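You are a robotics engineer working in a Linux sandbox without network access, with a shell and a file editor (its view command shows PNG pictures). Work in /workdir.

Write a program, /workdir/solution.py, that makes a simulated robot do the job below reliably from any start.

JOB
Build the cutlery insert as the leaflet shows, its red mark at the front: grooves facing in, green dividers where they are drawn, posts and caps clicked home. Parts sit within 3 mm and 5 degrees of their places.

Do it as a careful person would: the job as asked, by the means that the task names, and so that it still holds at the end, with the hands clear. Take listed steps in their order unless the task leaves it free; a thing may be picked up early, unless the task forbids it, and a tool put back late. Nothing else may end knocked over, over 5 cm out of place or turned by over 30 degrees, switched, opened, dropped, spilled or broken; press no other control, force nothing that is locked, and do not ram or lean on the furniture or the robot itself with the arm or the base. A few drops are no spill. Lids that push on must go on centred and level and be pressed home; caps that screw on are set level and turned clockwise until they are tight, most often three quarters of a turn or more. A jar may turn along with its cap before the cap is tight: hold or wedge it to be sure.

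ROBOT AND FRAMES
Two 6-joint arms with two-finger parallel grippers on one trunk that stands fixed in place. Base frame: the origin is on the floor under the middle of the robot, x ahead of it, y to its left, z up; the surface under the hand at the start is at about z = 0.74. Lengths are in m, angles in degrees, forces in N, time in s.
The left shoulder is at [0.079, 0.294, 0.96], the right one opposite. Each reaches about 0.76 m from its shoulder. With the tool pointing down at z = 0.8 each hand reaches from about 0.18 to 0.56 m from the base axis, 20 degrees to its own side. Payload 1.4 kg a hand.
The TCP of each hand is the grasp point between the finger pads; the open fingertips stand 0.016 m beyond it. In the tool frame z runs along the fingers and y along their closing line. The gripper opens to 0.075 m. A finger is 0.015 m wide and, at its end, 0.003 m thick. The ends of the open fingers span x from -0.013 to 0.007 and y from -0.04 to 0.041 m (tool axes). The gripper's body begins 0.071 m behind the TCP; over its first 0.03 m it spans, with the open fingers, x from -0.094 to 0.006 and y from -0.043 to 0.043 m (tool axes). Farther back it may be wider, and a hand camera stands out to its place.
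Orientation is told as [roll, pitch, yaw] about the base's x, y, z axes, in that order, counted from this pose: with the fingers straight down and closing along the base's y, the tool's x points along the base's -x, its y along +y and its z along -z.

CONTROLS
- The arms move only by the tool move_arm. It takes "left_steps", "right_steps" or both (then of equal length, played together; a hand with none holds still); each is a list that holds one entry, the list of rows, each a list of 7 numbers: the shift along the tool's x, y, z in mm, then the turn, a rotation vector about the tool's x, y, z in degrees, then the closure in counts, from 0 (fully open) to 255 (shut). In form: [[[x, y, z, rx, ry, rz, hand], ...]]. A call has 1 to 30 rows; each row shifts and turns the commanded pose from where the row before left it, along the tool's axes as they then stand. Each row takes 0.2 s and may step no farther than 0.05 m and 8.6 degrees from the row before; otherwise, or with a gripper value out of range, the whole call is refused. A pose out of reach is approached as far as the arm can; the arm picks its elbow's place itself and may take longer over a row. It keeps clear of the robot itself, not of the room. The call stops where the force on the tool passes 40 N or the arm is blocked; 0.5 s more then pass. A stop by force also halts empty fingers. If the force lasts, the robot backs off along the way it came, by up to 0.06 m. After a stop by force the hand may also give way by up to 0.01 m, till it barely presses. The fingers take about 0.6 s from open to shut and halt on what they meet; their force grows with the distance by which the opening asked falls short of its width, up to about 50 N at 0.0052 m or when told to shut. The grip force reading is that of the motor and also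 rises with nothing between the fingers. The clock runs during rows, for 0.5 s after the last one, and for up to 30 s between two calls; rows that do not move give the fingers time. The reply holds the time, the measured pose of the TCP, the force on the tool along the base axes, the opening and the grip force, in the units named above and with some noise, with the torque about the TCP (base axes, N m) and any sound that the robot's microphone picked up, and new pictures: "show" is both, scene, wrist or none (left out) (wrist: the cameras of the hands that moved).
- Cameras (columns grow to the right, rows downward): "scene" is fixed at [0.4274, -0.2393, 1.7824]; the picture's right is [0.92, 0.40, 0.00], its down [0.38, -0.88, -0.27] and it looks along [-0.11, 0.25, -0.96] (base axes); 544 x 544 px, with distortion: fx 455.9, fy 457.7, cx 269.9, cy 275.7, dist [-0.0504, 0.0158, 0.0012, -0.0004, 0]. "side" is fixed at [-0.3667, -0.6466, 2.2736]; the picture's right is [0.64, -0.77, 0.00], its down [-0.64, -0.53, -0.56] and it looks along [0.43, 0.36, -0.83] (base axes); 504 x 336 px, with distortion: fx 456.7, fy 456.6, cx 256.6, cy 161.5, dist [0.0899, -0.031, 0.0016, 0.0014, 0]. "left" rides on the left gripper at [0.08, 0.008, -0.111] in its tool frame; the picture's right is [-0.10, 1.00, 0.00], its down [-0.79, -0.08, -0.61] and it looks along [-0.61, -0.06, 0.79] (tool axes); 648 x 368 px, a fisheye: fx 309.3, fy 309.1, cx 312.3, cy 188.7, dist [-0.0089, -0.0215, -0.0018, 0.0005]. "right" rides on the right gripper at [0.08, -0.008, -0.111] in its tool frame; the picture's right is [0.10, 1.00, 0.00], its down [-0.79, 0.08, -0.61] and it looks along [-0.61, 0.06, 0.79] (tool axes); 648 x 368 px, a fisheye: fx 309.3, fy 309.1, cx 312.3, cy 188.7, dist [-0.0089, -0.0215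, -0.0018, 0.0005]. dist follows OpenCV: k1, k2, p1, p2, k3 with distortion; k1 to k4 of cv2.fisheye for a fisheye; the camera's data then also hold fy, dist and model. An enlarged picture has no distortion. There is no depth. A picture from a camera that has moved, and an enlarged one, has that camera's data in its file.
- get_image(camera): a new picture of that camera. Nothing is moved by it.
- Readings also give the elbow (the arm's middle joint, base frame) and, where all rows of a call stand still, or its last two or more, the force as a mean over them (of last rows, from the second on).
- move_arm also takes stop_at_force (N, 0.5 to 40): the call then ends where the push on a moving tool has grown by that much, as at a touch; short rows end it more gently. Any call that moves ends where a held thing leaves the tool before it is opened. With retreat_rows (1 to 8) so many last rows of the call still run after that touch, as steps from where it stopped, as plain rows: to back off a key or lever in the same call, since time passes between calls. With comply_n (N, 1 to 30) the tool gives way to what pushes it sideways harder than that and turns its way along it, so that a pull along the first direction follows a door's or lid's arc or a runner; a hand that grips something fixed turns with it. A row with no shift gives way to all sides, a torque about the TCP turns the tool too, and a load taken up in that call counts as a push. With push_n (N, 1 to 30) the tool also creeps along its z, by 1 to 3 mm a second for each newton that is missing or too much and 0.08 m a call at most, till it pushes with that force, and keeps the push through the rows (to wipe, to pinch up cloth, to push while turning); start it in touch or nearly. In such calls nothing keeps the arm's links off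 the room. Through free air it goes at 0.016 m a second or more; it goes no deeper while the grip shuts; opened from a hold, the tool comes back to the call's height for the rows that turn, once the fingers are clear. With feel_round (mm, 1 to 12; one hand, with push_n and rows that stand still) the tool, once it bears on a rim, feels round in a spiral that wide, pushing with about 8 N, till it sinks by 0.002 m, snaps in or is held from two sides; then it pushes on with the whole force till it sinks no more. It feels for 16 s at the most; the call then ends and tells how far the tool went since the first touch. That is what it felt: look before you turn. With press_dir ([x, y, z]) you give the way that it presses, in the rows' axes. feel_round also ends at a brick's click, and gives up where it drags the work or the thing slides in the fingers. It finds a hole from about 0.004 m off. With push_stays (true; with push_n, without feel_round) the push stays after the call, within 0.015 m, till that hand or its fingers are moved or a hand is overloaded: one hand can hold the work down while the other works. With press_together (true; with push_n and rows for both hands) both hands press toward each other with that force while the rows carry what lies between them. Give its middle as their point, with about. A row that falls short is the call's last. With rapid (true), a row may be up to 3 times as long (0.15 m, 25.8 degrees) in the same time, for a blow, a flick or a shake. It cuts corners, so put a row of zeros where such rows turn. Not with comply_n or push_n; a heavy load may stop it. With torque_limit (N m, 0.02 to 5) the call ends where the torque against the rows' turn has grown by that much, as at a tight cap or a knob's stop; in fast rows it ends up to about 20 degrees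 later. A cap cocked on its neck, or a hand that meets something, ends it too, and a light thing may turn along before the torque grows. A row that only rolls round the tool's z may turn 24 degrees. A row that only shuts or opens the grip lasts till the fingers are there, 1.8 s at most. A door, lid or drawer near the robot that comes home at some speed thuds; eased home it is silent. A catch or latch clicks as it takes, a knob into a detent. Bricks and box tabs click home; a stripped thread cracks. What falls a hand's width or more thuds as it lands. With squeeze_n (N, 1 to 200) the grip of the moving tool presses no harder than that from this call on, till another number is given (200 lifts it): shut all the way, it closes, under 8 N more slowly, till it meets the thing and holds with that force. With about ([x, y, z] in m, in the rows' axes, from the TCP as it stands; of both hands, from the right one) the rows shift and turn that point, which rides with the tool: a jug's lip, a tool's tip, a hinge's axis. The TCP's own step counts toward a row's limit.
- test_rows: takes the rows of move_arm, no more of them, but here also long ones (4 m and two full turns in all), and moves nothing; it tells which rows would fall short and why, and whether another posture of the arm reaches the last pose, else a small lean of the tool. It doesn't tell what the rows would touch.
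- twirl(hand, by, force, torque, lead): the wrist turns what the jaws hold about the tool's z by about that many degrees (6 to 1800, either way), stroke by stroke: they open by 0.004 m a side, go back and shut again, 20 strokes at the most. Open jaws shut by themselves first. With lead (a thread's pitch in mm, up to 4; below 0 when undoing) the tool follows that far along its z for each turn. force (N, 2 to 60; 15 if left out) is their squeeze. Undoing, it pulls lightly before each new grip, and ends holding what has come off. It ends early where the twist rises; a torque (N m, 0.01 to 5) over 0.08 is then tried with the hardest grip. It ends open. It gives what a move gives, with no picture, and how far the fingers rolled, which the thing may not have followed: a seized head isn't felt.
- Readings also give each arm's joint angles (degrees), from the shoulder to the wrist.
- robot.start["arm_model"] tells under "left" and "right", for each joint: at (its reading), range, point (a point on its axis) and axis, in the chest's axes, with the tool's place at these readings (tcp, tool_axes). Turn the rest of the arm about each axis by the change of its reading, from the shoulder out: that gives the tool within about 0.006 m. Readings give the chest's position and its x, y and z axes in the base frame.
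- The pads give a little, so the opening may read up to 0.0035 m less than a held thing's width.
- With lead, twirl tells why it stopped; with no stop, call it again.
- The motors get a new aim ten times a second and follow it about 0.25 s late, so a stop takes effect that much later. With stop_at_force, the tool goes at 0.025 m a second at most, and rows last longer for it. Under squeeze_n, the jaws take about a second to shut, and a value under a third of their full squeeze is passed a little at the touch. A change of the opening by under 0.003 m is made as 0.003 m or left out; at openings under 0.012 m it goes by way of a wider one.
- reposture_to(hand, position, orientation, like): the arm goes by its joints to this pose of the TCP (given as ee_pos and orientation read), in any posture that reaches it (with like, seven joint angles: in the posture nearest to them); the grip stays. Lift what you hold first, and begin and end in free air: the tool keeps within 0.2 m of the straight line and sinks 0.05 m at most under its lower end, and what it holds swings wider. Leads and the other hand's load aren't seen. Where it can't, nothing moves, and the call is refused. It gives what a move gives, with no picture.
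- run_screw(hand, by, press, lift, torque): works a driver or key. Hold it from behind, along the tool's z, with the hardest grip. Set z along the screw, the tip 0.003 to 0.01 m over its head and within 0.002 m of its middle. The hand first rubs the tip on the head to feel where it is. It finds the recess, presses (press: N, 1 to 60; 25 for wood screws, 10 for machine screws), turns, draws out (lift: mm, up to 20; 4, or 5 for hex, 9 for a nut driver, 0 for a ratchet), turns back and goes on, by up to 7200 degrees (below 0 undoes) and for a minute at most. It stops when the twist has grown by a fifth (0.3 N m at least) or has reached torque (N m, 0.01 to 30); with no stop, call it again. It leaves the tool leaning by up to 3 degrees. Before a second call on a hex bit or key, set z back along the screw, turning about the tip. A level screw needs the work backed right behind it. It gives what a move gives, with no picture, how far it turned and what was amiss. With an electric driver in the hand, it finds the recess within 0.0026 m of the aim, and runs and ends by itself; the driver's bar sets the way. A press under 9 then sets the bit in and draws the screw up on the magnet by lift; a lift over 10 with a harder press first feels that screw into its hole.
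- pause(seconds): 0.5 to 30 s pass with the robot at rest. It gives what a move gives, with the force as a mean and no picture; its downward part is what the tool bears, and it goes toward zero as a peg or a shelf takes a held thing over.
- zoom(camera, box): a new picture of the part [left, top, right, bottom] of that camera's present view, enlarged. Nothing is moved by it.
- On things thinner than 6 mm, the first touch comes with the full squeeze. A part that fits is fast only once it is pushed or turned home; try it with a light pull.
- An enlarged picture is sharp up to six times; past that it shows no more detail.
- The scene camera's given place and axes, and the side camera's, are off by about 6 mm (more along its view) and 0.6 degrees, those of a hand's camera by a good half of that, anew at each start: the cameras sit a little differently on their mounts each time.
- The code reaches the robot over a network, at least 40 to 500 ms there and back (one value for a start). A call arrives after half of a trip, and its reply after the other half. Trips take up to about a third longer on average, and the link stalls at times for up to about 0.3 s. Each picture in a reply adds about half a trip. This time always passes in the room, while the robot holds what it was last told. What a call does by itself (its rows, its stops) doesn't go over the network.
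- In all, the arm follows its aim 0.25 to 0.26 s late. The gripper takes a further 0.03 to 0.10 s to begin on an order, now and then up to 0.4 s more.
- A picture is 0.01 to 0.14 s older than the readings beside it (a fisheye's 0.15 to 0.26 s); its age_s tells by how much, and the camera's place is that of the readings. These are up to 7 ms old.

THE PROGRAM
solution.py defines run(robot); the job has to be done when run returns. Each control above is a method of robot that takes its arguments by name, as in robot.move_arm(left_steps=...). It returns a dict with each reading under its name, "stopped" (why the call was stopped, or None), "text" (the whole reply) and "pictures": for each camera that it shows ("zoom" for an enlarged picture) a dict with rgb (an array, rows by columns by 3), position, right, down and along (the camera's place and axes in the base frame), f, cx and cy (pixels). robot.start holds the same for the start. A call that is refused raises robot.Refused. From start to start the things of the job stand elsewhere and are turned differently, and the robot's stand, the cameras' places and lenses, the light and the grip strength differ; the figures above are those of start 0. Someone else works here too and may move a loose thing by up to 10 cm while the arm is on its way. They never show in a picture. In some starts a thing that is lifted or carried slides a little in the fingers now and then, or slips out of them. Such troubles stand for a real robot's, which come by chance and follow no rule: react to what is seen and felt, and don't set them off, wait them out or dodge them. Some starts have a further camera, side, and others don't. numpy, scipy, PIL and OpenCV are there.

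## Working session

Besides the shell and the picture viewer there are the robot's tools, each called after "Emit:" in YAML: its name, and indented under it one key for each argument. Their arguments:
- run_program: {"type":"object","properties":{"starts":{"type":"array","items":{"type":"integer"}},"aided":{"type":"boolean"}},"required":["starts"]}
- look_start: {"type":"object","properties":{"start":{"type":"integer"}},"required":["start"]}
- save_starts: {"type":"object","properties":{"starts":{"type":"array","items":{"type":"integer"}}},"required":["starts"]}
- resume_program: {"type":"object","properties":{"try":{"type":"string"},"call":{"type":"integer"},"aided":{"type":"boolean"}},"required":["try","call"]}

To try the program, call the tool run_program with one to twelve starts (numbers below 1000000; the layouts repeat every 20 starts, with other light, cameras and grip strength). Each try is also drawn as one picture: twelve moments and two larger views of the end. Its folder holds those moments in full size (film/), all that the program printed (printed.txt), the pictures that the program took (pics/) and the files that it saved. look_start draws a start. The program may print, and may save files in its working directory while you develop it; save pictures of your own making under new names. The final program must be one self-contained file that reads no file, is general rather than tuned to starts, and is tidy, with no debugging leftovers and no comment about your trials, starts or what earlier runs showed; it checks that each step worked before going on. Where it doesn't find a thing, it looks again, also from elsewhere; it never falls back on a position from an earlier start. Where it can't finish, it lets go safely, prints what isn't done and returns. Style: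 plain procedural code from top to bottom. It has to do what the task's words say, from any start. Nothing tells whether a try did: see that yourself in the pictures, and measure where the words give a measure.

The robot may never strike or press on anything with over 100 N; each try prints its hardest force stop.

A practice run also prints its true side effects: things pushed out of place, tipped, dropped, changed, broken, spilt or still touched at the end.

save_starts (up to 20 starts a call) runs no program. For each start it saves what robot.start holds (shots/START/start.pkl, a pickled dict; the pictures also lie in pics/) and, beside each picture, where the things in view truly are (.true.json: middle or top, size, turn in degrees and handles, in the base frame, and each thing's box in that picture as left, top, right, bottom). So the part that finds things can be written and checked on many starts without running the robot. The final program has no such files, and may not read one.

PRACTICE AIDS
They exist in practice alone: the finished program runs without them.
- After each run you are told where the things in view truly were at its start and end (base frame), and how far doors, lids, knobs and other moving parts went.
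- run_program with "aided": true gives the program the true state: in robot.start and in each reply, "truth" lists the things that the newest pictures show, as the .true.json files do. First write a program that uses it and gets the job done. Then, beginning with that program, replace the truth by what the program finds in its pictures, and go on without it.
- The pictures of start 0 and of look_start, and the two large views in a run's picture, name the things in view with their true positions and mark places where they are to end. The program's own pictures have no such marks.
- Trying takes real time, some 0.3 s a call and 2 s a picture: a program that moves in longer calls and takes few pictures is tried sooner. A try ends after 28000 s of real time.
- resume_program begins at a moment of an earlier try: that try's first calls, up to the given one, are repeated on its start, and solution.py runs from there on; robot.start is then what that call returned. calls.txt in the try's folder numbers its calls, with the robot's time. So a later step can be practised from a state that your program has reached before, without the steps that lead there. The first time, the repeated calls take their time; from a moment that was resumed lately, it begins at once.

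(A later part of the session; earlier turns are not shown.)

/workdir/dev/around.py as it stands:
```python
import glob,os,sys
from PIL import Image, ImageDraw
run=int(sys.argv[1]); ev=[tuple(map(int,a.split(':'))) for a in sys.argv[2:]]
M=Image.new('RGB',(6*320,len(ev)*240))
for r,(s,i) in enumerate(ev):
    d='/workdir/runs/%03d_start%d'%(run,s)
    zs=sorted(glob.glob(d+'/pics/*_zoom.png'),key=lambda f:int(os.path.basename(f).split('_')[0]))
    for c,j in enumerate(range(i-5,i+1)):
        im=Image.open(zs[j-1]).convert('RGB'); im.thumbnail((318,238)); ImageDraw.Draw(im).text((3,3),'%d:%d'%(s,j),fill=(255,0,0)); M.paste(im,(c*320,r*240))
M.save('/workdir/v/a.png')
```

View /workdir/v/a.png

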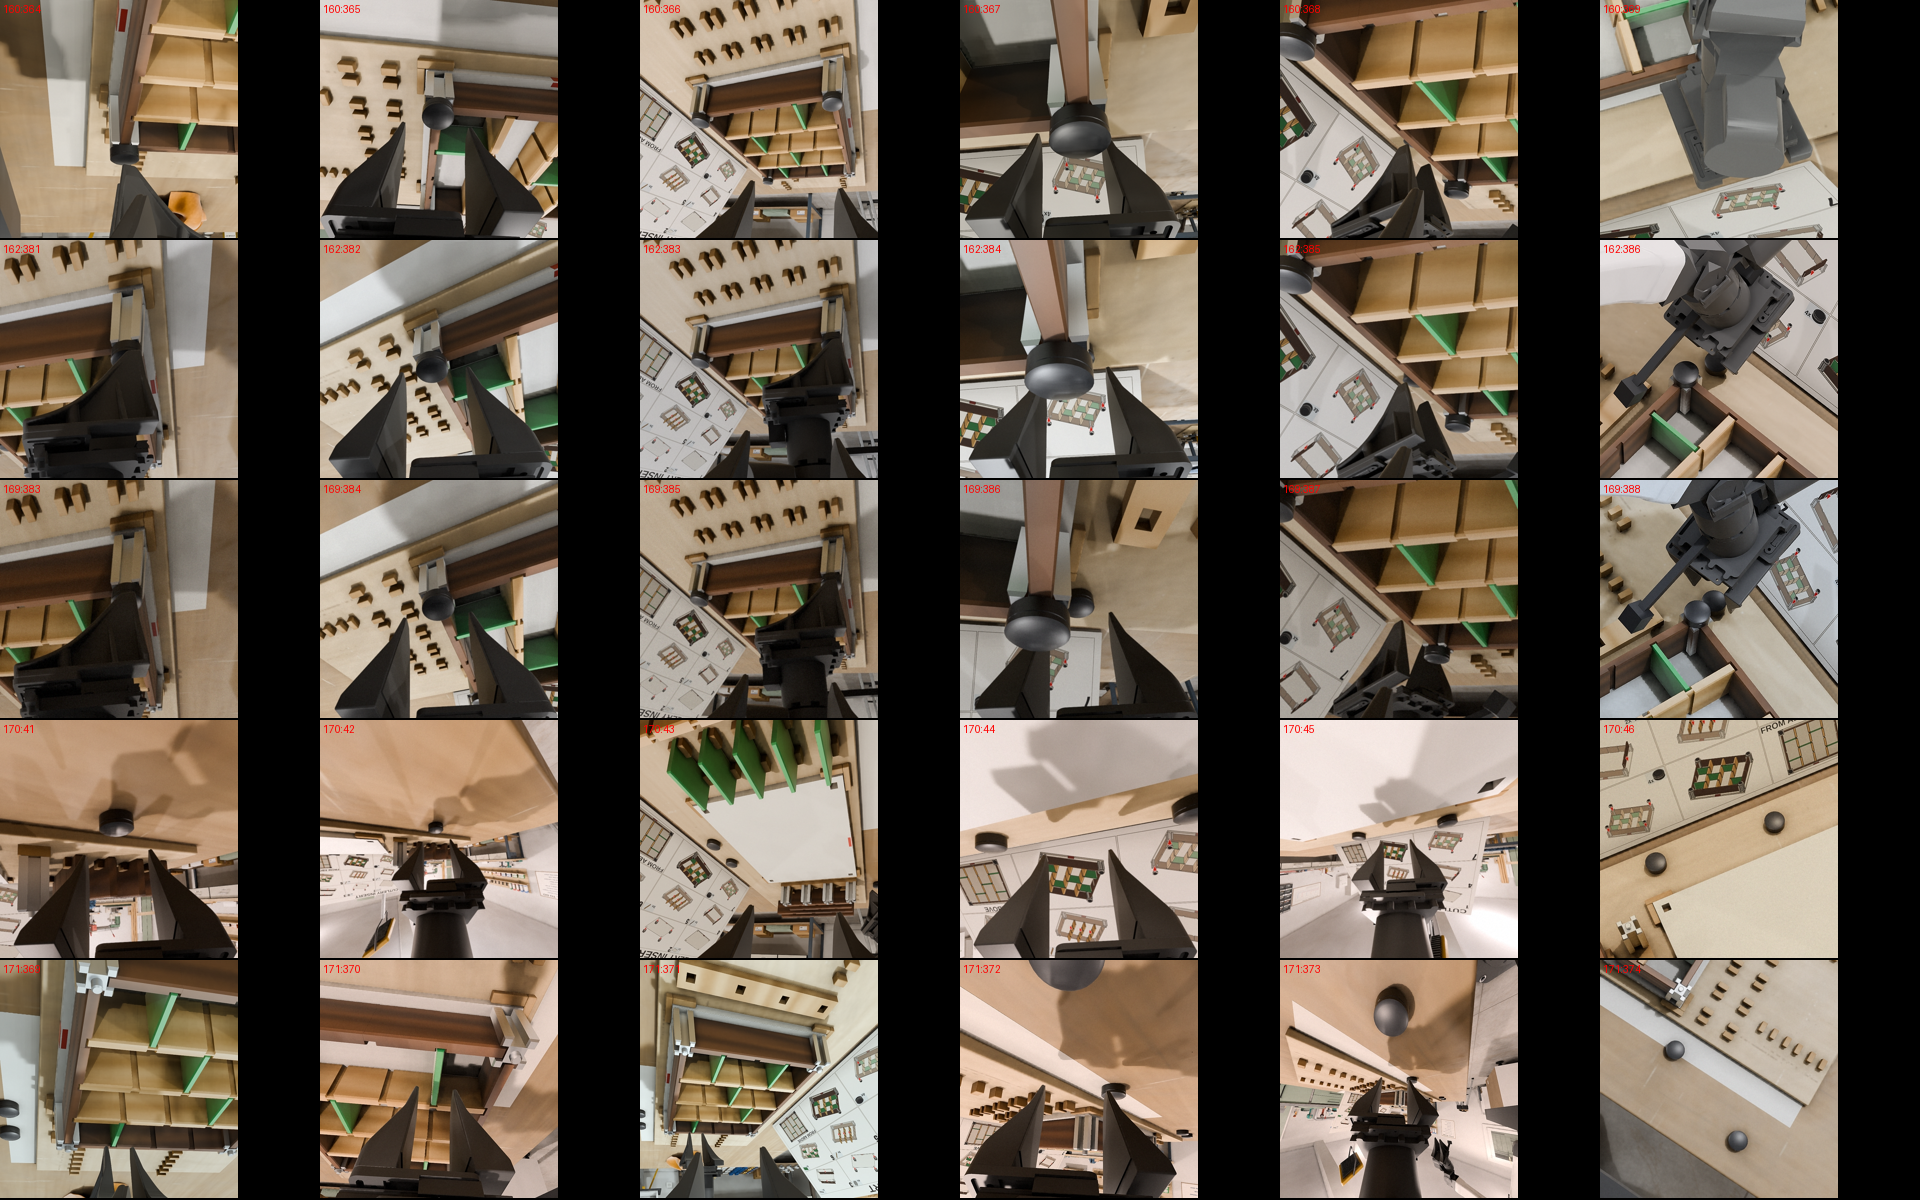

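Emit:
run_program:
  starts: [172,173,174,175,176,177,178,179,188,190,191,196]

```text
start 172: the program ran to its end; ended at 1104 s after 890 calls; force stops 0; side effects: none; picture: runs/044_start172/film.png
truly, at the start (base frame, m): long dark wall middle [0.47, 0.412, 0.777], turned 0.0 degrees; short dark wall middle [0.44, 0.33, 0.777], turned 0.0 degrees; long dark wall middle [0.47, 0.371, 0.777], turned 0.0 degrees; short dark wall middle [0.44, 0.289, 0.777], turned 0.0 degrees; pale long divider middle [0.44, -0.23, 0.777], turned 0.0 degrees; pale long divider middle [0.44, -0.271, 0.777], turned 0.0 degrees; pale long divider middle [0.44, -0.312, 0.777], turned 0.0 degrees; green cross divider middle [0.33, -0.162, 0.777], turned -90.0 degrees; green cross divider middle [0.375, -0.162, 0.777], turned -90.0 degrees; green cross divider middle [0.42, -0.162, 0.777], turned -90.0 degrees; green cross divider middle [0.465, -0.162, 0.777], turned -90.0 degrees; green cross divider middle [0.51, -0.162, 0.777], turned -90.0 degrees; slotted corner post middle [0.335, 0.242, 0.786], turned -90.0 degrees; black post cap middle [0.617, 0.171, 0.758], turned 54.0 degrees; slotted corner post middle [0.397, 0.242, 0.786], turned -90.0 degrees; black post cap middle [0.61, 0.085, 0.758], turned -90.0 degrees
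truly, at the end (base frame, m): long dark wall middle [0.331, 0.051, 0.787], turned -90.0 degrees; short dark wall middle [0.439, 0.189, 0.787], turned 180.0 degrees; long dark wall middle [0.548, 0.051, 0.787], turned 90.0 degrees; short dark wall middle [0.439, -0.087, 0.787], turned 0.0 degrees; pale long divider middle [0.439, 0.121, 0.787], turned 0.0 degrees; pale long divider middle [0.439, 0.051, 0.787], turned 0.0 degrees; pale long divider middle [0.439, -0.018, 0.787], turned 0.0 degrees; green cross divider middle [0.491, 0.155, 0.787], turned -90.0 degrees; green cross divider middle [0.491, 0.016, 0.787], turned -90.0 degrees; green cross divider middle [0.438, 0.086, 0.787], turned -90.0 degrees; green cross divider middle [0.387, 0.155, 0.787], turned -90.0 degrees; green cross divider middle [0.387, -0.052, 0.787], turned -90.0 degrees; slotted corner post middle [0.331, -0.087, 0.786], turned -89.0 degrees; black post cap middle [0.548, 0.189, 0.819], turned 51.0 degrees; slotted corner post middle [0.547, -0.087, 0.786], turned -91.0 degrees; black post cap middle [0.331, 0.189, 0.818], turned -16.0 degrees

start 173: the program ran to its end; ended at 1031 s after 792 calls; force stops 0; side effects: none; picture: runs/044_start173/film.png
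truly, at the start (base frame, m): long dark wall middle [0.42, 0.362, 0.777], turned 0.0 degrees; short dark wall middle [0.39, 0.28, 0.777], turned 0.0 degrees; long dark wall middle [0.42, 0.321, 0.777], turned 0.0 degrees; short dark wall middle [0.39, 0.239, 0.777], turned 0.0 degrees; pale long divider middle [0.39, -0.28, 0.777], turned 0.0 degrees; pale long divider middle [0.39, -0.321, 0.777], turned 0.0 degrees; pale long divider middle [0.39, -0.362, 0.777], turned 0.0 degrees; green cross divider middle [0.28, -0.212, 0.777], turned -90.0 degrees; green cross divider middle [0.325, -0.212, 0.777], turned -90.0 degrees; green cross divider middle [0.37, -0.212, 0.777], turned -90.0 degrees; green cross divider middle [0.415, -0.212, 0.777], turned -90.0 degrees; green cross divider middle [0.46, -0.212, 0.777], turned -90.0 degrees; slotted corner post middle [0.285, 0.192, 0.786], turned -90.0 degrees; black post cap middle [0.56, 0.105, 0.758], turned -90.0 degrees; slotted corner post middle [0.347, 0.192, 0.786], turned -90.0 degrees; black post cap middle [0.56, 0.035, 0.758], turned -90.0 degrees
truly, at the end (base frame, m): long dark wall middle [0.281, 0.0, 0.787], turned -90.0 degrees; short dark wall middle [0.39, 0.139, 0.787], turned 180.0 degrees; long dark wall middle [0.497, 0.0, 0.787], turned 90.0 degrees; short dark wall middle [0.389, -0.138, 0.787], turned 0.0 degrees; pale long divider middle [0.39, 0.069, 0.787], turned 0.0 degrees; pale long divider middle [0.389, 0.0, 0.787], turned 0.0 degrees; pale long divider middle [0.389, -0.069, 0.787], turned 0.0 degrees; green cross divider middle [0.441, 0.105, 0.787], turned -90.0 degrees; green cross divider middle [0.441, -0.034, 0.787], turned -90.0 degrees; green cross divider middle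 [0.389, 0.034, 0.787], turned -90.0 degrees; green cross divider middle [0.338, 0.105, 0.787], turned -90.0 degrees; green cross divider middle [0.337, -0.104, 0.787], turned -90.0 degrees; slotted corner post middle [0.497, -0.137, 0.786], turned -90.0 degrees; black post cap middle [0.281, 0.139, 0.819], turned -91.0 degrees; slotted corner post middle [0.497, 0.139, 0.786], turned -90.0 degrees; black post cap middle [0.497, 0.139, 0.819], turned -90.0 degrees

start 174: the program ran to its end; ended at 1481 s after 937 calls; force stops 0; side effects: none; picture: runs/044_start174/film.png
truly, at the start (base frame, m): long dark wall middle [0.52, 0.412, 0.777], turned 0.0 degrees; short dark wall middle [0.49, 0.33, 0.777], turned 0.0 degrees; long dark wall middle [0.52, 0.371, 0.777], turned 0.0 degrees; short dark wall middle [0.49, 0.289, 0.777], turned 0.0 degrees; pale long divider middle [0.49, -0.23, 0.777], turned 0.0 degrees; pale long divider middle [0.49, -0.271, 0.777], turned 0.0 degrees; pale long divider middle [0.49, -0.312, 0.777], turned 0.0 degrees; green cross divider middle [0.38, -0.162, 0.777], turned -90.0 degrees; green cross divider middle [0.425, -0.162, 0.777], turned -90.0 degrees; green cross divider middle [0.47, -0.162, 0.777], turned -90.0 degrees; green cross divider middle [0.515, -0.162, 0.777], turned -90.0 degrees; green cross divider middle [0.56, -0.162, 0.777], turned -90.0 degrees; slotted corner post middle [0.385, 0.242, 0.786], turned -90.0 degrees; black post cap middle [0.665, 0.215, 0.758], turned -75.0 degrees; slotted corner post middle [0.447, 0.242, 0.786], turned -90.0 degrees; black post cap middle [0.66, 0.085, 0.758], turned -90.0 degrees
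truly, at the end (base frame, m): long dark wall middle [0.381, 0.051, 0.787], turned -90.0 degrees; short dark wall middle [0.49, 0.189, 0.787], turned 180.0 degrees; long dark wall middle [0.598, 0.051, 0.787], turned 90.0 degrees; short dark wall middle [0.489, -0.087, 0.787], turned 0.0 degrees; pale long divider middle [0.49, 0.119, 0.787], turned 0.0 degrees; pale long divider middle [0.489, 0.05, 0.787], turned 0.0 degrees; pale long divider middle [0.489, -0.018, 0.787], turned 0.0 degrees; green cross divider middle [0.541, 0.154, 0.787], turned -90.0 degrees; green cross divider middle [0.438, 0.155, 0.787], turned -90.0 degrees; green cross divider middle [0.541, 0.016, 0.787], turned -90.0 degrees; green cross divider middle [0.489, 0.085, 0.787], turned -91.0 degrees; green cross divider middle [0.437, -0.052, 0.787], turned -90.0 degrees; slotted corner post middle [0.598, -0.087, 0.786], turned -90.0 degrees; black post cap middle [0.381, 0.188, 0.819], turned -77.0 degrees; slotted corner post middle [0.382, -0.088, 0.786], turned -89.0 degrees; black post cap middle [0.597, 0.189, 0.819], turned -92.0 degrees

start 175: the program ran to its end; ended at 1264 s after 884 calls; force stops 0; side effects: none; picture: runs/044_start175/film.png
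truly, at the start (base frame, m): long dark wall middle [0.47, 0.412, 0.777], turned 0.0 degrees; short dark wall middle [0.44, 0.33, 0.777], turned 0.0 degrees; long dark wall middle [0.47, 0.371, 0.777], turned 0.0 degrees; short dark wall middle [0.44, 0.289, 0.777], turned 0.0 degrees; pale long divider middle [0.44, -0.23, 0.777], turned 0.0 degrees; pale long divider middle [0.44, -0.271, 0.777], turned 0.0 degrees; pale long divider middle [0.44, -0.312, 0.777], turned 0.0 degrees; green cross divider middle [0.33, -0.162, 0.777], turned -90.0 degrees; green cross divider middle [0.375, -0.162, 0.777], turned -90.0 degrees; green cross divider middle [0.42, -0.162, 0.777], turned -90.0 degrees; green cross divider middle [0.465, -0.162, 0.777], turned -90.0 degrees; green cross divider middle [0.51, -0.162, 0.777], turned -90.0 degrees; slotted corner post middle [0.335, 0.242, 0.786], turned -90.0 degrees; black post cap middle [0.627, 0.196, 0.758], turned 171.0 degrees; slotted corner post middle [0.397, 0.242, 0.786], turned -90.0 degrees; black post cap middle [0.61, 0.085, 0.758], turned -90.0 degrees
truly, at the end (base frame, m): long dark wall middle [0.331, 0.05, 0.787], turned -90.0 degrees; short dark wall middle [0.44, 0.188, 0.787], turned -180.0 degrees; long dark wall middle [0.548, 0.051, 0.787], turned 90.0 degrees; short dark wall middle [0.44, -0.088, 0.787], turned 0.0 degrees; pale long divider middle [0.44, 0.12, 0.787], turned 0.0 degrees; pale long divider middle [0.439, 0.051, 0.787], turned 0.0 degrees; pale long divider middle [0.44, -0.018, 0.787], turned 0.0 degrees; green cross divider middle [0.491, 0.154, 0.787], turned -90.0 degrees; green cross divider middle [0.492, 0.017, 0.787], turned -90.0 degrees; green cross divider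 middle [0.439, 0.086, 0.787], turned -90.0 degrees; green cross divider middle [0.388, 0.154, 0.787], turned -90.0 degrees; green cross divider middle [0.388, -0.052, 0.787], turned -90.0 degrees; slotted corner post middle [0.332, -0.088, 0.786], turned -90.0 degrees; black post cap middle [0.547, 0.188, 0.819], turned 171.0 degrees; slotted corner post middle [0.548, -0.088, 0.786], turned -90.0 degrees; black post cap middle [0.331, 0.188, 0.819], turned -90.0 degrees

start 176: the program ran to its end; ended at 1421 s after 1057 calls; force stops 0; side effects: none; picture: runs/044_start176/film.png
truly, at the start (base frame, m): long dark wall middle [0.57, 0.362, 0.777], turned 0.0 degrees; short dark wall middle [0.54, 0.28, 0.777], turned 0.0 degrees; long dark wall middle [0.57, 0.321, 0.777], turned 0.0 degrees; short dark wall middle [0.54, 0.239, 0.777], turned 0.0 degrees; pale long divider middle [0.54, -0.28, 0.777], turned 0.0 degrees; pale long divider middle [0.54, -0.321, 0.777], turned 0.0 degrees; pale long divider middle [0.54, -0.362, 0.777], turned 0.0 degrees; green cross divider middle [0.43, -0.212, 0.777], turned -90.0 degrees; green cross divider middle [0.475, -0.212, 0.777], turned -90.0 degrees; green cross divider middle [0.52, -0.212, 0.777], turned -90.0 degrees; green cross divider middle [0.565, -0.212, 0.777], turned -90.0 degrees; green cross divider middle [0.61, -0.212, 0.777], turned -90.0 degrees; slotted corner post middle [0.435, 0.192, 0.786], turned -90.0 degrees; black post cap middle [0.71, 0.105, 0.758], turned -90.0 degrees; slotted corner post middle [0.497, 0.192, 0.786], turned -90.0 degrees; black post cap middle [0.694, 0.054, 0.758], turned 51.0 degrees
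truly, at the end (base frame, m): long dark wall middle [0.432, 0.001, 0.787], turned -90.0 degrees; short dark wall middle [0.54, -0.137, 0.787], turned 0.0 degrees; long dark wall middle [0.648, 0.001, 0.787], turned 90.0 degrees; short dark wall middle [0.54, 0.139, 0.787], turned -180.0 degrees; pale long divider middle [0.539, 0.07, 0.787], turned 0.0 degrees; pale long divider middle [0.539, 0.001, 0.787], turned 0.0 degrees; pale long divider middle [0.54, -0.068, 0.787], turned 0.0 degrees; green cross divider middle [0.592, 0.104, 0.787], turned -90.0 degrees; green cross divider middle [0.488, -0.102, 0.787], turned -90.0 degrees; green cross divider middle [0.592, -0.034, 0.787], turned -90.0 degrees; green cross divider middle [0.539, 0.035, 0.787], turned -90.0 degrees; green cross divider middle [0.487, 0.104, 0.787], turned -90.0 degrees; slotted corner post middle [0.648, -0.137, 0.786], turned 180.0 degrees; black post cap middle [0.432, 0.138, 0.819], turned -93.0 degrees; slotted corner post middle [0.432, -0.138, 0.786], turned -90.0 degrees; black post cap middle [0.648, 0.139, 0.819], turned 52.0 degrees

start 177: the program ran to its end; ended at 1468 s after 934 calls; force stops 0; side effects: none; picture: runs/044_start177/film.png
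truly, at the start (base frame, m): long dark wall middle [0.42, 0.412, 0.777], turned 0.0 degrees; short dark wall middle [0.39, 0.33, 0.777], turned 0.0 degrees; long dark wall middle [0.42, 0.371, 0.777], turned 0.0 degrees; short dark wall middle [0.39, 0.289, 0.777], turned 0.0 degrees; pale long divider middle [0.39, -0.23, 0.777], turned 0.0 degrees; pale long divider middle [0.39, -0.271, 0.777], turned 0.0 degrees; pale long divider middle [0.39, -0.312, 0.777], turned 0.0 degrees; green cross divider middle [0.28, -0.162, 0.777], turned -90.0 degrees; green cross divider middle [0.325, -0.162, 0.777], turned -90.0 degrees; green cross divider middle [0.37, -0.162, 0.777], turned -90.0 degrees; green cross divider middle [0.415, -0.162, 0.777], turned -90.0 degrees; green cross divider middle [0.46, -0.162, 0.777], turned -90.0 degrees; slotted corner post middle [0.285, 0.242, 0.786], turned -90.0 degrees; black post cap middle [0.548, 0.173, 0.758], turned 91.0 degrees; slotted corner post middle [0.347, 0.242, 0.786], turned -90.0 degrees; black post cap middle [0.56, 0.085, 0.758], turned -90.0 degrees
truly, at the end (base frame, m): long dark wall middle [0.281, 0.051, 0.787], turned -90.0 degrees; short dark wall middle [0.389, 0.189, 0.787], turned -180.0 degrees; long dark wall middle [0.497, 0.051, 0.787], turned 90.0 degrees; short dark wall middle [0.389, -0.088, 0.787], turned 0.0 degrees; pale long divider middle [0.39, 0.12, 0.787], turned 0.0 degrees; pale long divider middle [0.39, 0.051, 0.787], turned 0.0 degrees; pale long divider middle [0.39, -0.018, 0.787], turned 0.0 degrees; green cross divider middle [0.441, 0.155, 0.787], turned -90.0 degrees; green cross divider middle [0.441, 0.017, 0.787], turned -90.0 degrees; green cross divider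 middle [0.389, 0.086, 0.787], turned -90.0 degrees; green cross divider middle [0.337, 0.155, 0.787], turned -90.0 degrees; green cross divider middle [0.337, -0.054, 0.787], turned -90.0 degrees; slotted corner post middle [0.497, -0.087, 0.786], turned -2.0 degrees; black post cap middle [0.281, -0.088, 0.819], turned 93.0 degrees; slotted corner post middle [0.281, -0.088, 0.786], turned 90.0 degrees; black post cap middle [0.281, 0.188, 0.819], turned -90.0 degrees

start 178: the program ran to its end; ended at 1269 s after 1014 calls; force stops 0; side effects: none; picture: runs/044_start178/film.png
truly, at the start (base frame, m): long dark wall middle [0.47, 0.412, 0.777], turned 0.0 degrees; short dark wall middle [0.44, 0.33, 0.777], turned 0.0 degrees; long dark wall middle [0.47, 0.371, 0.777], turned 0.0 degrees; short dark wall middle [0.44, 0.289, 0.777], turned 0.0 degrees; pale long divider middle [0.44, -0.23, 0.777], turned 0.0 degrees; pale long divider middle [0.44, -0.271, 0.777], turned 0.0 degrees; pale long divider middle [0.44, -0.312, 0.777], turned 0.0 degrees; green cross divider middle [0.33, -0.162, 0.777], turned -90.0 degrees; green cross divider middle [0.375, -0.162, 0.777], turned -90.0 degrees; green cross divider middle [0.42, -0.162, 0.777], turned -90.0 degrees; green cross divider middle [0.465, -0.162, 0.777], turned -90.0 degrees; green cross divider middle [0.51, -0.162, 0.777], turned -90.0 degrees; slotted corner post middle [0.335, 0.242, 0.786], turned -90.0 degrees; black post cap middle [0.61, 0.155, 0.758], turned -90.0 degrees; slotted corner post middle [0.397, 0.242, 0.786], turned -90.0 degrees; black post cap middle [0.61, 0.085, 0.758], turned -90.0 degrees
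truly, at the end (base frame, m): long dark wall middle [0.331, 0.05, 0.787], turned -90.0 degrees; short dark wall middle [0.439, 0.188, 0.787], turned 180.0 degrees; long dark wall middle [0.547, 0.05, 0.787], turned 90.0 degrees; short dark wall middle [0.439, -0.089, 0.787], turned 0.0 degrees; pale long divider middle [0.439, 0.119, 0.787], turned 0.0 degrees; pale long divider middle [0.44, 0.05, 0.787], turned 0.0 degrees; pale long divider middle [0.439, -0.019, 0.787], turned 0.0 degrees; green cross divider middle [0.491, 0.154, 0.787], turned -90.0 degrees; green cross divider middle [0.491, 0.016, 0.787], turned -90.0 degrees; green cross divider middle [0.439, 0.085, 0.787], turned -90.0 degrees; green cross divider middle [0.387, 0.154, 0.787], turned -90.0 degrees; green cross divider middle [0.386, -0.054, 0.787], turned -90.0 degrees; slotted corner post middle [0.547, -0.088, 0.786], turned 180.0 degrees; black post cap middle [0.547, 0.188, 0.819], turned -89.0 degrees; slotted corner post middle [0.331, -0.088, 0.786], turned -90.0 degrees; black post cap middle [0.331, -0.088, 0.819], turned -88.0 degrees

start 179: the program ran to its end; ended at 1585 s after 972 calls; force stops 0; side effects: none; picture: runs/044_start179/film.png
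truly, at the start (base frame, m): long dark wall middle [0.52, 0.412, 0.777], turned 0.0 degrees; short dark wall middle [0.49, 0.33, 0.777], turned 0.0 degrees; long dark wall middle [0.52, 0.371, 0.777], turned 0.0 degrees; short dark wall middle [0.49, 0.289, 0.777], turned 0.0 degrees; pale long divider middle [0.49, -0.23, 0.777], turned 0.0 degrees; pale long divider middle [0.49, -0.271, 0.777], turned 0.0 degrees; pale long divider middle [0.49, -0.312, 0.777], turned 0.0 degrees; green cross divider middle [0.38, -0.162, 0.777], turned -90.0 degrees; green cross divider middle [0.425, -0.162, 0.777], turned -90.0 degrees; green cross divider middle [0.47, -0.162, 0.777], turned -90.0 degrees; green cross divider middle [0.515, -0.162, 0.777], turned -90.0 degrees; green cross divider middle [0.56, -0.162, 0.777], turned -90.0 degrees; slotted corner post middle [0.385, 0.242, 0.786], turned -90.0 degrees; black post cap middle [0.651, 0.141, 0.758], turned -36.0 degrees; slotted corner post middle [0.447, 0.242, 0.786], turned -90.0 degrees; black post cap middle [0.66, 0.085, 0.758], turned -90.0 degrees
truly, at the end (base frame, m): long dark wall middle [0.382, 0.05, 0.787], turned -90.0 degrees; short dark wall middle [0.49, 0.189, 0.787], turned -180.0 degrees; long dark wall middle [0.599, 0.05, 0.787], turned 90.0 degrees; short dark wall middle [0.49, -0.088, 0.787], turned 0.0 degrees; pale long divider middle [0.489, 0.119, 0.787], turned 0.0 degrees; pale long divider middle [0.49, 0.05, 0.787], turned 0.0 degrees; pale long divider middle [0.49, -0.018, 0.787], turned 0.0 degrees; green cross divider middle [0.542, 0.154, 0.787], turned -90.0 degrees; green cross divider middle [0.437, 0.153, 0.787], turned -91.0 degrees; green cross divider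 middle [0.542, 0.016, 0.787], turned -90.0 degrees; green cross divider middle [0.489, 0.084, 0.787], turned -90.0 degrees; green cross divider middle [0.438, -0.053, 0.787], turned -90.0 degrees; slotted corner post middle [0.599, -0.087, 0.786], turned -90.0 degrees; black post cap middle [0.382, 0.188, 0.819], turned -168.0 degrees; slotted corner post middle [0.383, -0.088, 0.786], turned -90.0 degrees; black post cap middle [0.383, -0.088, 0.819], turned -93.0 degrees

start 188: the program ran to its end; ended at 1443 s after 1079 calls; force stops 0; side effects: none; picture: runs/044_start188/film.png
truly, at the start (base frame, m): long dark wall middle [0.57, 0.412, 0.777], turned 0.0 degrees; short dark wall middle [0.54, 0.33, 0.777], turned 0.0 degrees; long dark wall middle [0.57, 0.371, 0.777], turned 0.0 degrees; short dark wall middle [0.54, 0.289, 0.777], turned 0.0 degrees; pale long divider middle [0.54, -0.23, 0.777], turned 0.0 degrees; pale long divider middle [0.54, -0.271, 0.777], turned 0.0 degrees; pale long divider middle [0.54, -0.312, 0.777], turned 0.0 degrees; green cross divider middle [0.43, -0.162, 0.777], turned -90.0 degrees; green cross divider middle [0.475, -0.162, 0.777], turned -90.0 degrees; green cross divider middle [0.52, -0.162, 0.777], turned -90.0 degrees; green cross divider middle [0.565, -0.162, 0.777], turned -90.0 degrees; green cross divider middle [0.61, -0.162, 0.777], turned -90.0 degrees; slotted corner post middle [0.435, 0.242, 0.786], turned -90.0 degrees; black post cap middle [0.71, 0.155, 0.758], turned -90.0 degrees; slotted corner post middle [0.497, 0.242, 0.786], turned -90.0 degrees; black post cap middle [0.698, 0.101, 0.758], turned 140.0 degrees
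truly, at the end (base frame, m): long dark wall middle [0.431, 0.05, 0.787], turned -90.0 degrees; short dark wall middle [0.539, 0.188, 0.787], turned -180.0 degrees; long dark wall middle [0.648, 0.051, 0.787], turned 90.0 degrees; short dark wall middle [0.54, -0.088, 0.787], turned 0.0 degrees; pale long divider middle [0.539, 0.119, 0.787], turned 0.0 degrees; pale long divider middle [0.539, 0.051, 0.787], turned 0.0 degrees; pale long divider middle [0.539, -0.018, 0.787], turned 0.0 degrees; green cross divider middle [0.591, 0.154, 0.787], turned -90.0 degrees; green cross divider middle [0.487, 0.153, 0.787], turned -90.0 degrees; green cross divider middle [0.591, 0.017, 0.787], turned -90.0 degrees; green cross divider middle [0.539, 0.085, 0.787], turned -90.0 degrees; green cross divider middle [0.487, -0.054, 0.787], turned -90.0 degrees; slotted corner post middle [0.648, -0.088, 0.786], turned -180.0 degrees; black post cap middle [0.431, 0.188, 0.819], turned -91.0 degrees; slotted corner post middle [0.432, -0.088, 0.786], turned -92.0 degrees; black post cap middle [0.647, 0.188, 0.819], turned -132.0 degrees

start 190: the program ran to its end; ended at 1383 s after 1159 calls; force stops 0; side effects: none; picture: runs/044_start190/film.png
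truly, at the start (base frame, m): long dark wall middle [0.57, 0.412, 0.777], turned 0.0 degrees; short dark wall middle [0.54, 0.33, 0.777], turned 0.0 degrees; long dark wall middle [0.57, 0.371, 0.777], turned 0.0 degrees; short dark wall middle [0.54, 0.289, 0.777], turned 0.0 degrees; pale long divider middle [0.54, -0.23, 0.777], turned 0.0 degrees; pale long divider middle [0.54, -0.271, 0.777], turned 0.0 degrees; pale long divider middle [0.54, -0.312, 0.777], turned 0.0 degrees; green cross divider middle [0.43, -0.162, 0.777], turned -90.0 degrees; green cross divider middle [0.475, -0.162, 0.777], turned -90.0 degrees; green cross divider middle [0.52, -0.162, 0.777], turned -90.0 degrees; green cross divider middle [0.565, -0.162, 0.777], turned -90.0 degrees; green cross divider middle [0.61, -0.162, 0.777], turned -90.0 degrees; slotted corner post middle [0.435, 0.242, 0.786], turned -90.0 degrees; black post cap middle [0.71, 0.155, 0.758], turned -90.0 degrees; slotted corner post middle [0.497, 0.242, 0.786], turned -90.0 degrees; black post cap middle [0.71, 0.085, 0.758], turned -90.0 degrees
truly, at the end (base frame, m): long dark wall middle [0.431, 0.05, 0.787], turned -90.0 degrees; short dark wall middle [0.539, 0.188, 0.787], turned 180.0 degrees; long dark wall middle [0.648, 0.051, 0.787], turned 90.0 degrees; short dark wall middle [0.539, -0.088, 0.787], turned 0.0 degrees; pale long divider middle [0.539, 0.119, 0.787], turned 0.0 degrees; pale long divider middle [0.539, 0.051, 0.787], turned 0.0 degrees; pale long divider middle [0.539, -0.018, 0.787], turned 0.0 degrees; green cross divider middle [0.591, 0.154, 0.787], turned -90.0 degrees; green cross divider middle [0.487, 0.153, 0.787], turned -90.0 degrees; green cross divider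 middle [0.591, 0.017, 0.787], turned -91.0 degrees; green cross divider middle [0.539, 0.085, 0.787], turned -89.0 degrees; green cross divider middle [0.486, -0.053, 0.787], turned -90.0 degrees; slotted corner post middle [0.647, -0.088, 0.786], turned -90.0 degrees; black post cap middle [0.431, 0.188, 0.819], turned -95.0 degrees; slotted corner post middle [0.431, -0.088, 0.786], turned -91.0 degrees; black post cap middle [0.647, 0.188, 0.819], turned -93.0 degrees

start 191: the program ran to its end; ended at 1331 s after 1033 calls; force stops 0; side effects: none; picture: runs/044_start191/film.png
truly, at the start (base frame, m): long dark wall middle [0.57, 0.362, 0.777], turned 0.0 degrees; short dark wall middle [0.54, 0.28, 0.777], turned 0.0 degrees; long dark wall middle [0.57, 0.321, 0.777], turned 0.0 degrees; short dark wall middle [0.54, 0.239, 0.777], turned 0.0 degrees; pale long divider middle [0.54, -0.28, 0.777], turned 0.0 degrees; pale long divider middle [0.54, -0.321, 0.777], turned 0.0 degrees; pale long divider middle [0.54, -0.362, 0.777], turned 0.0 degrees; green cross divider middle [0.43, -0.212, 0.777], turned -90.0 degrees; green cross divider middle [0.475, -0.212, 0.777], turned -90.0 degrees; green cross divider middle [0.52, -0.212, 0.777], turned -90.0 degrees; green cross divider middle [0.565, -0.212, 0.777], turned -90.0 degrees; green cross divider middle [0.61, -0.212, 0.777], turned -90.0 degrees; slotted corner post middle [0.435, 0.192, 0.786], turned -90.0 degrees; black post cap middle [0.7, 0.103, 0.758], turned -15.0 degrees; slotted corner post middle [0.497, 0.192, 0.786], turned -90.0 degrees; black post cap middle [0.71, 0.035, 0.758], turned -90.0 degrees
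truly, at the end (base frame, m): long dark wall middle [0.432, 0.0, 0.787], turned -90.0 degrees; short dark wall middle [0.54, 0.138, 0.787], turned 180.0 degrees; long dark wall middle [0.648, 0.0, 0.787], turned 90.0 degrees; short dark wall middle [0.539, -0.138, 0.787], turned 0.0 degrees; pale long divider middle [0.539, 0.069, 0.787], turned 0.0 degrees; pale long divider middle [0.539, 0.0, 0.787], turned 0.0 degrees; pale long divider middle [0.539, -0.069, 0.787], turned 0.0 degrees; green cross divider middle [0.592, 0.104, 0.787], turned -90.0 degrees; green cross divider middle [0.487, -0.104, 0.787], turned -90.0 degrees; green cross divider middle [0.591, -0.034, 0.787], turned -90.0 degrees; green cross divider middle [0.539, 0.035, 0.787], turned -91.0 degrees; green cross divider middle [0.488, 0.104, 0.787], turned -90.0 degrees; slotted corner post middle [0.648, -0.138, 0.786], turned 179.0 degrees; black post cap middle [0.648, 0.138, 0.819], turned 123.0 degrees; slotted corner post middle [0.432, -0.138, 0.786], turned -90.0 degrees; black post cap middle [0.432, 0.138, 0.819], turned -51.0 degrees

start 196: the program ran to its end; ended at 1558 s after 1011 calls; force stops 0; side effects: none; picture: runs/044_start196/film.png
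truly, at the start (base frame, m): long dark wall middle [0.57, 0.362, 0.777], turned 0.0 degrees; short dark wall middle [0.54, 0.28, 0.777], turned 0.0 degrees; long dark wall middle [0.57, 0.321, 0.777], turned 0.0 degrees; short dark wall middle [0.54, 0.239, 0.777], turned 0.0 degrees; pale long divider middle [0.54, -0.28, 0.777], turned 0.0 degrees; pale long divider middle [0.54, -0.321, 0.777], turned 0.0 degrees; pale long divider middle [0.54, -0.362, 0.777], turned 0.0 degrees; green cross divider middle [0.43, -0.212, 0.777], turned -90.0 degrees; green cross divider middle [0.475, -0.212, 0.777], turned -90.0 degrees; green cross divider middle [0.52, -0.212, 0.777], turned -90.0 degrees; green cross divider middle [0.565, -0.212, 0.777], turned -90.0 degrees; green cross divider middle [0.61, -0.212, 0.777], turned -90.0 degrees; slotted corner post middle [0.435, 0.192, 0.786], turned -90.0 degrees; black post cap middle [0.71, 0.105, 0.758], turned -90.0 degrees; slotted corner post middle [0.497, 0.192, 0.786], turned -90.0 degrees; black post cap middle [0.694, 0.054, 0.758], turned 51.0 degrees
truly, at the end (base frame, m): long dark wall middle [0.431, 0.0, 0.787], turned -90.0 degrees; short dark wall middle [0.539, -0.139, 0.787], turned 0.0 degrees; long dark wall middle [0.647, 0.0, 0.787], turned 90.0 degrees; short dark wall middle [0.539, 0.138, 0.787], turned -180.0 degrees; pale long divider middle [0.538, 0.069, 0.787], turned 0.0 degrees; pale long divider middle [0.538, 0.0, 0.787], turned 0.0 degrees; pale long divider middle [0.539, -0.069, 0.787], turned 0.0 degrees; green cross divider middle [0.591, 0.104, 0.787], turned -90.0 degrees; green cross divider middle [0.487, -0.104, 0.787], turned -90.0 degrees; green cross divider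 middle [0.591, -0.034, 0.787], turned -90.0 degrees; green cross divider middle [0.538, 0.034, 0.787], turned -90.0 degrees; green cross divider middle [0.487, 0.103, 0.787], turned -90.0 degrees; slotted corner post middle [0.647, -0.138, 0.786], turned -180.0 degrees; black post cap middle [0.647, 0.138, 0.819], turned 16.0 degrees; slotted corner post middle [0.431, -0.138, 0.786], turned -90.0 degrees; black post cap middle [0.431, 0.138, 0.819], turned 49.0 degrees
```

```bash
cd /workdir; cat runs/044_*/printed.txt | wc -c; python3 dev/ends.py 44; cmp solution.py runs/044_start196/solution.py && echo same
```

```text
0
172 392 392 []
173 369 369 [(352, 971)]
174 418 418 []
175 399 399 []
176 438 438 []
177 409 409 [(51, 191), (207, 765), (362, 1296), (382, 1385)]
178 459 459 [(131, 355), (163, 506)]
179 432 432 [(20, 83)]
188 463 463 [(409, 1249)]
190 519 519 [(481, 1265)]
191 441 441 []
196 422 422 [(68, 268)]
same
```

View /workdir/v/ends.png

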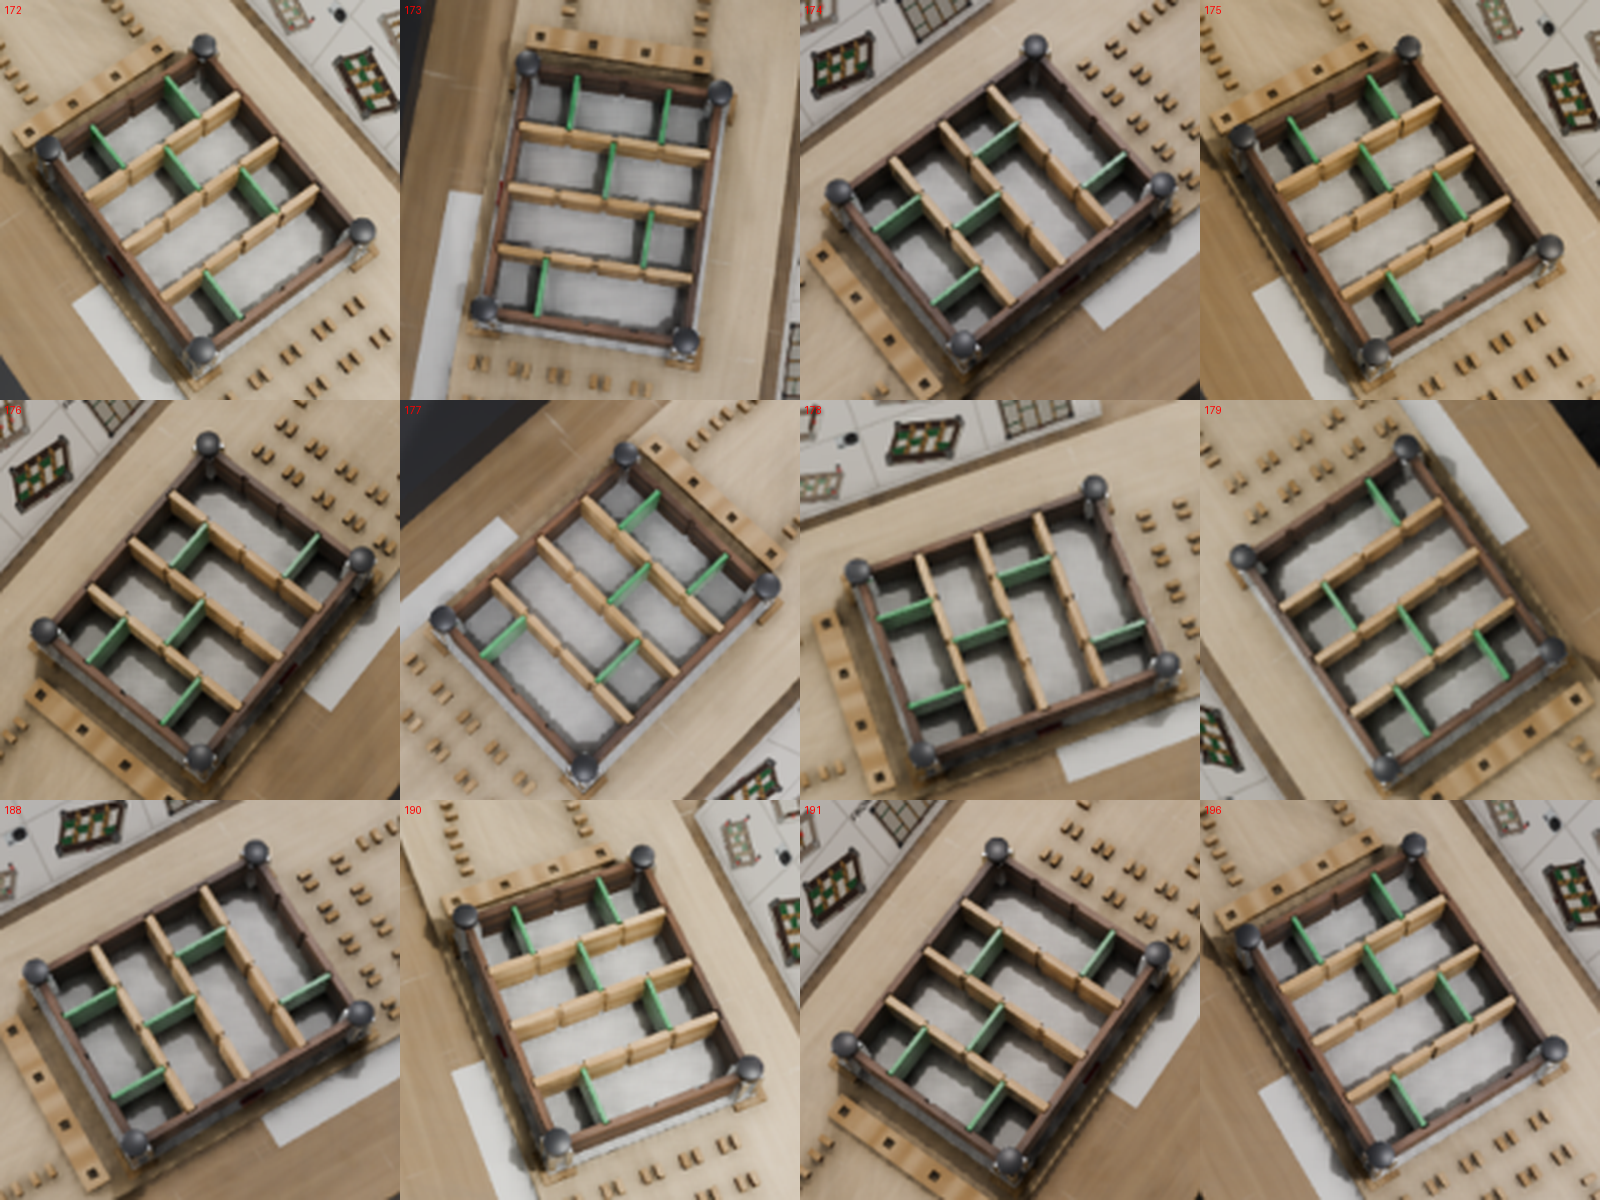

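```bash
cd /workdir; python3 dev/around.py 44 177:51 177:207 177:362 177:382 178:131 178:163; cp v/a.png v/b.png; python3 dev/around.py 44 173:352 179:20 188:409 190:481 196:68
```

```text
(no output)
```

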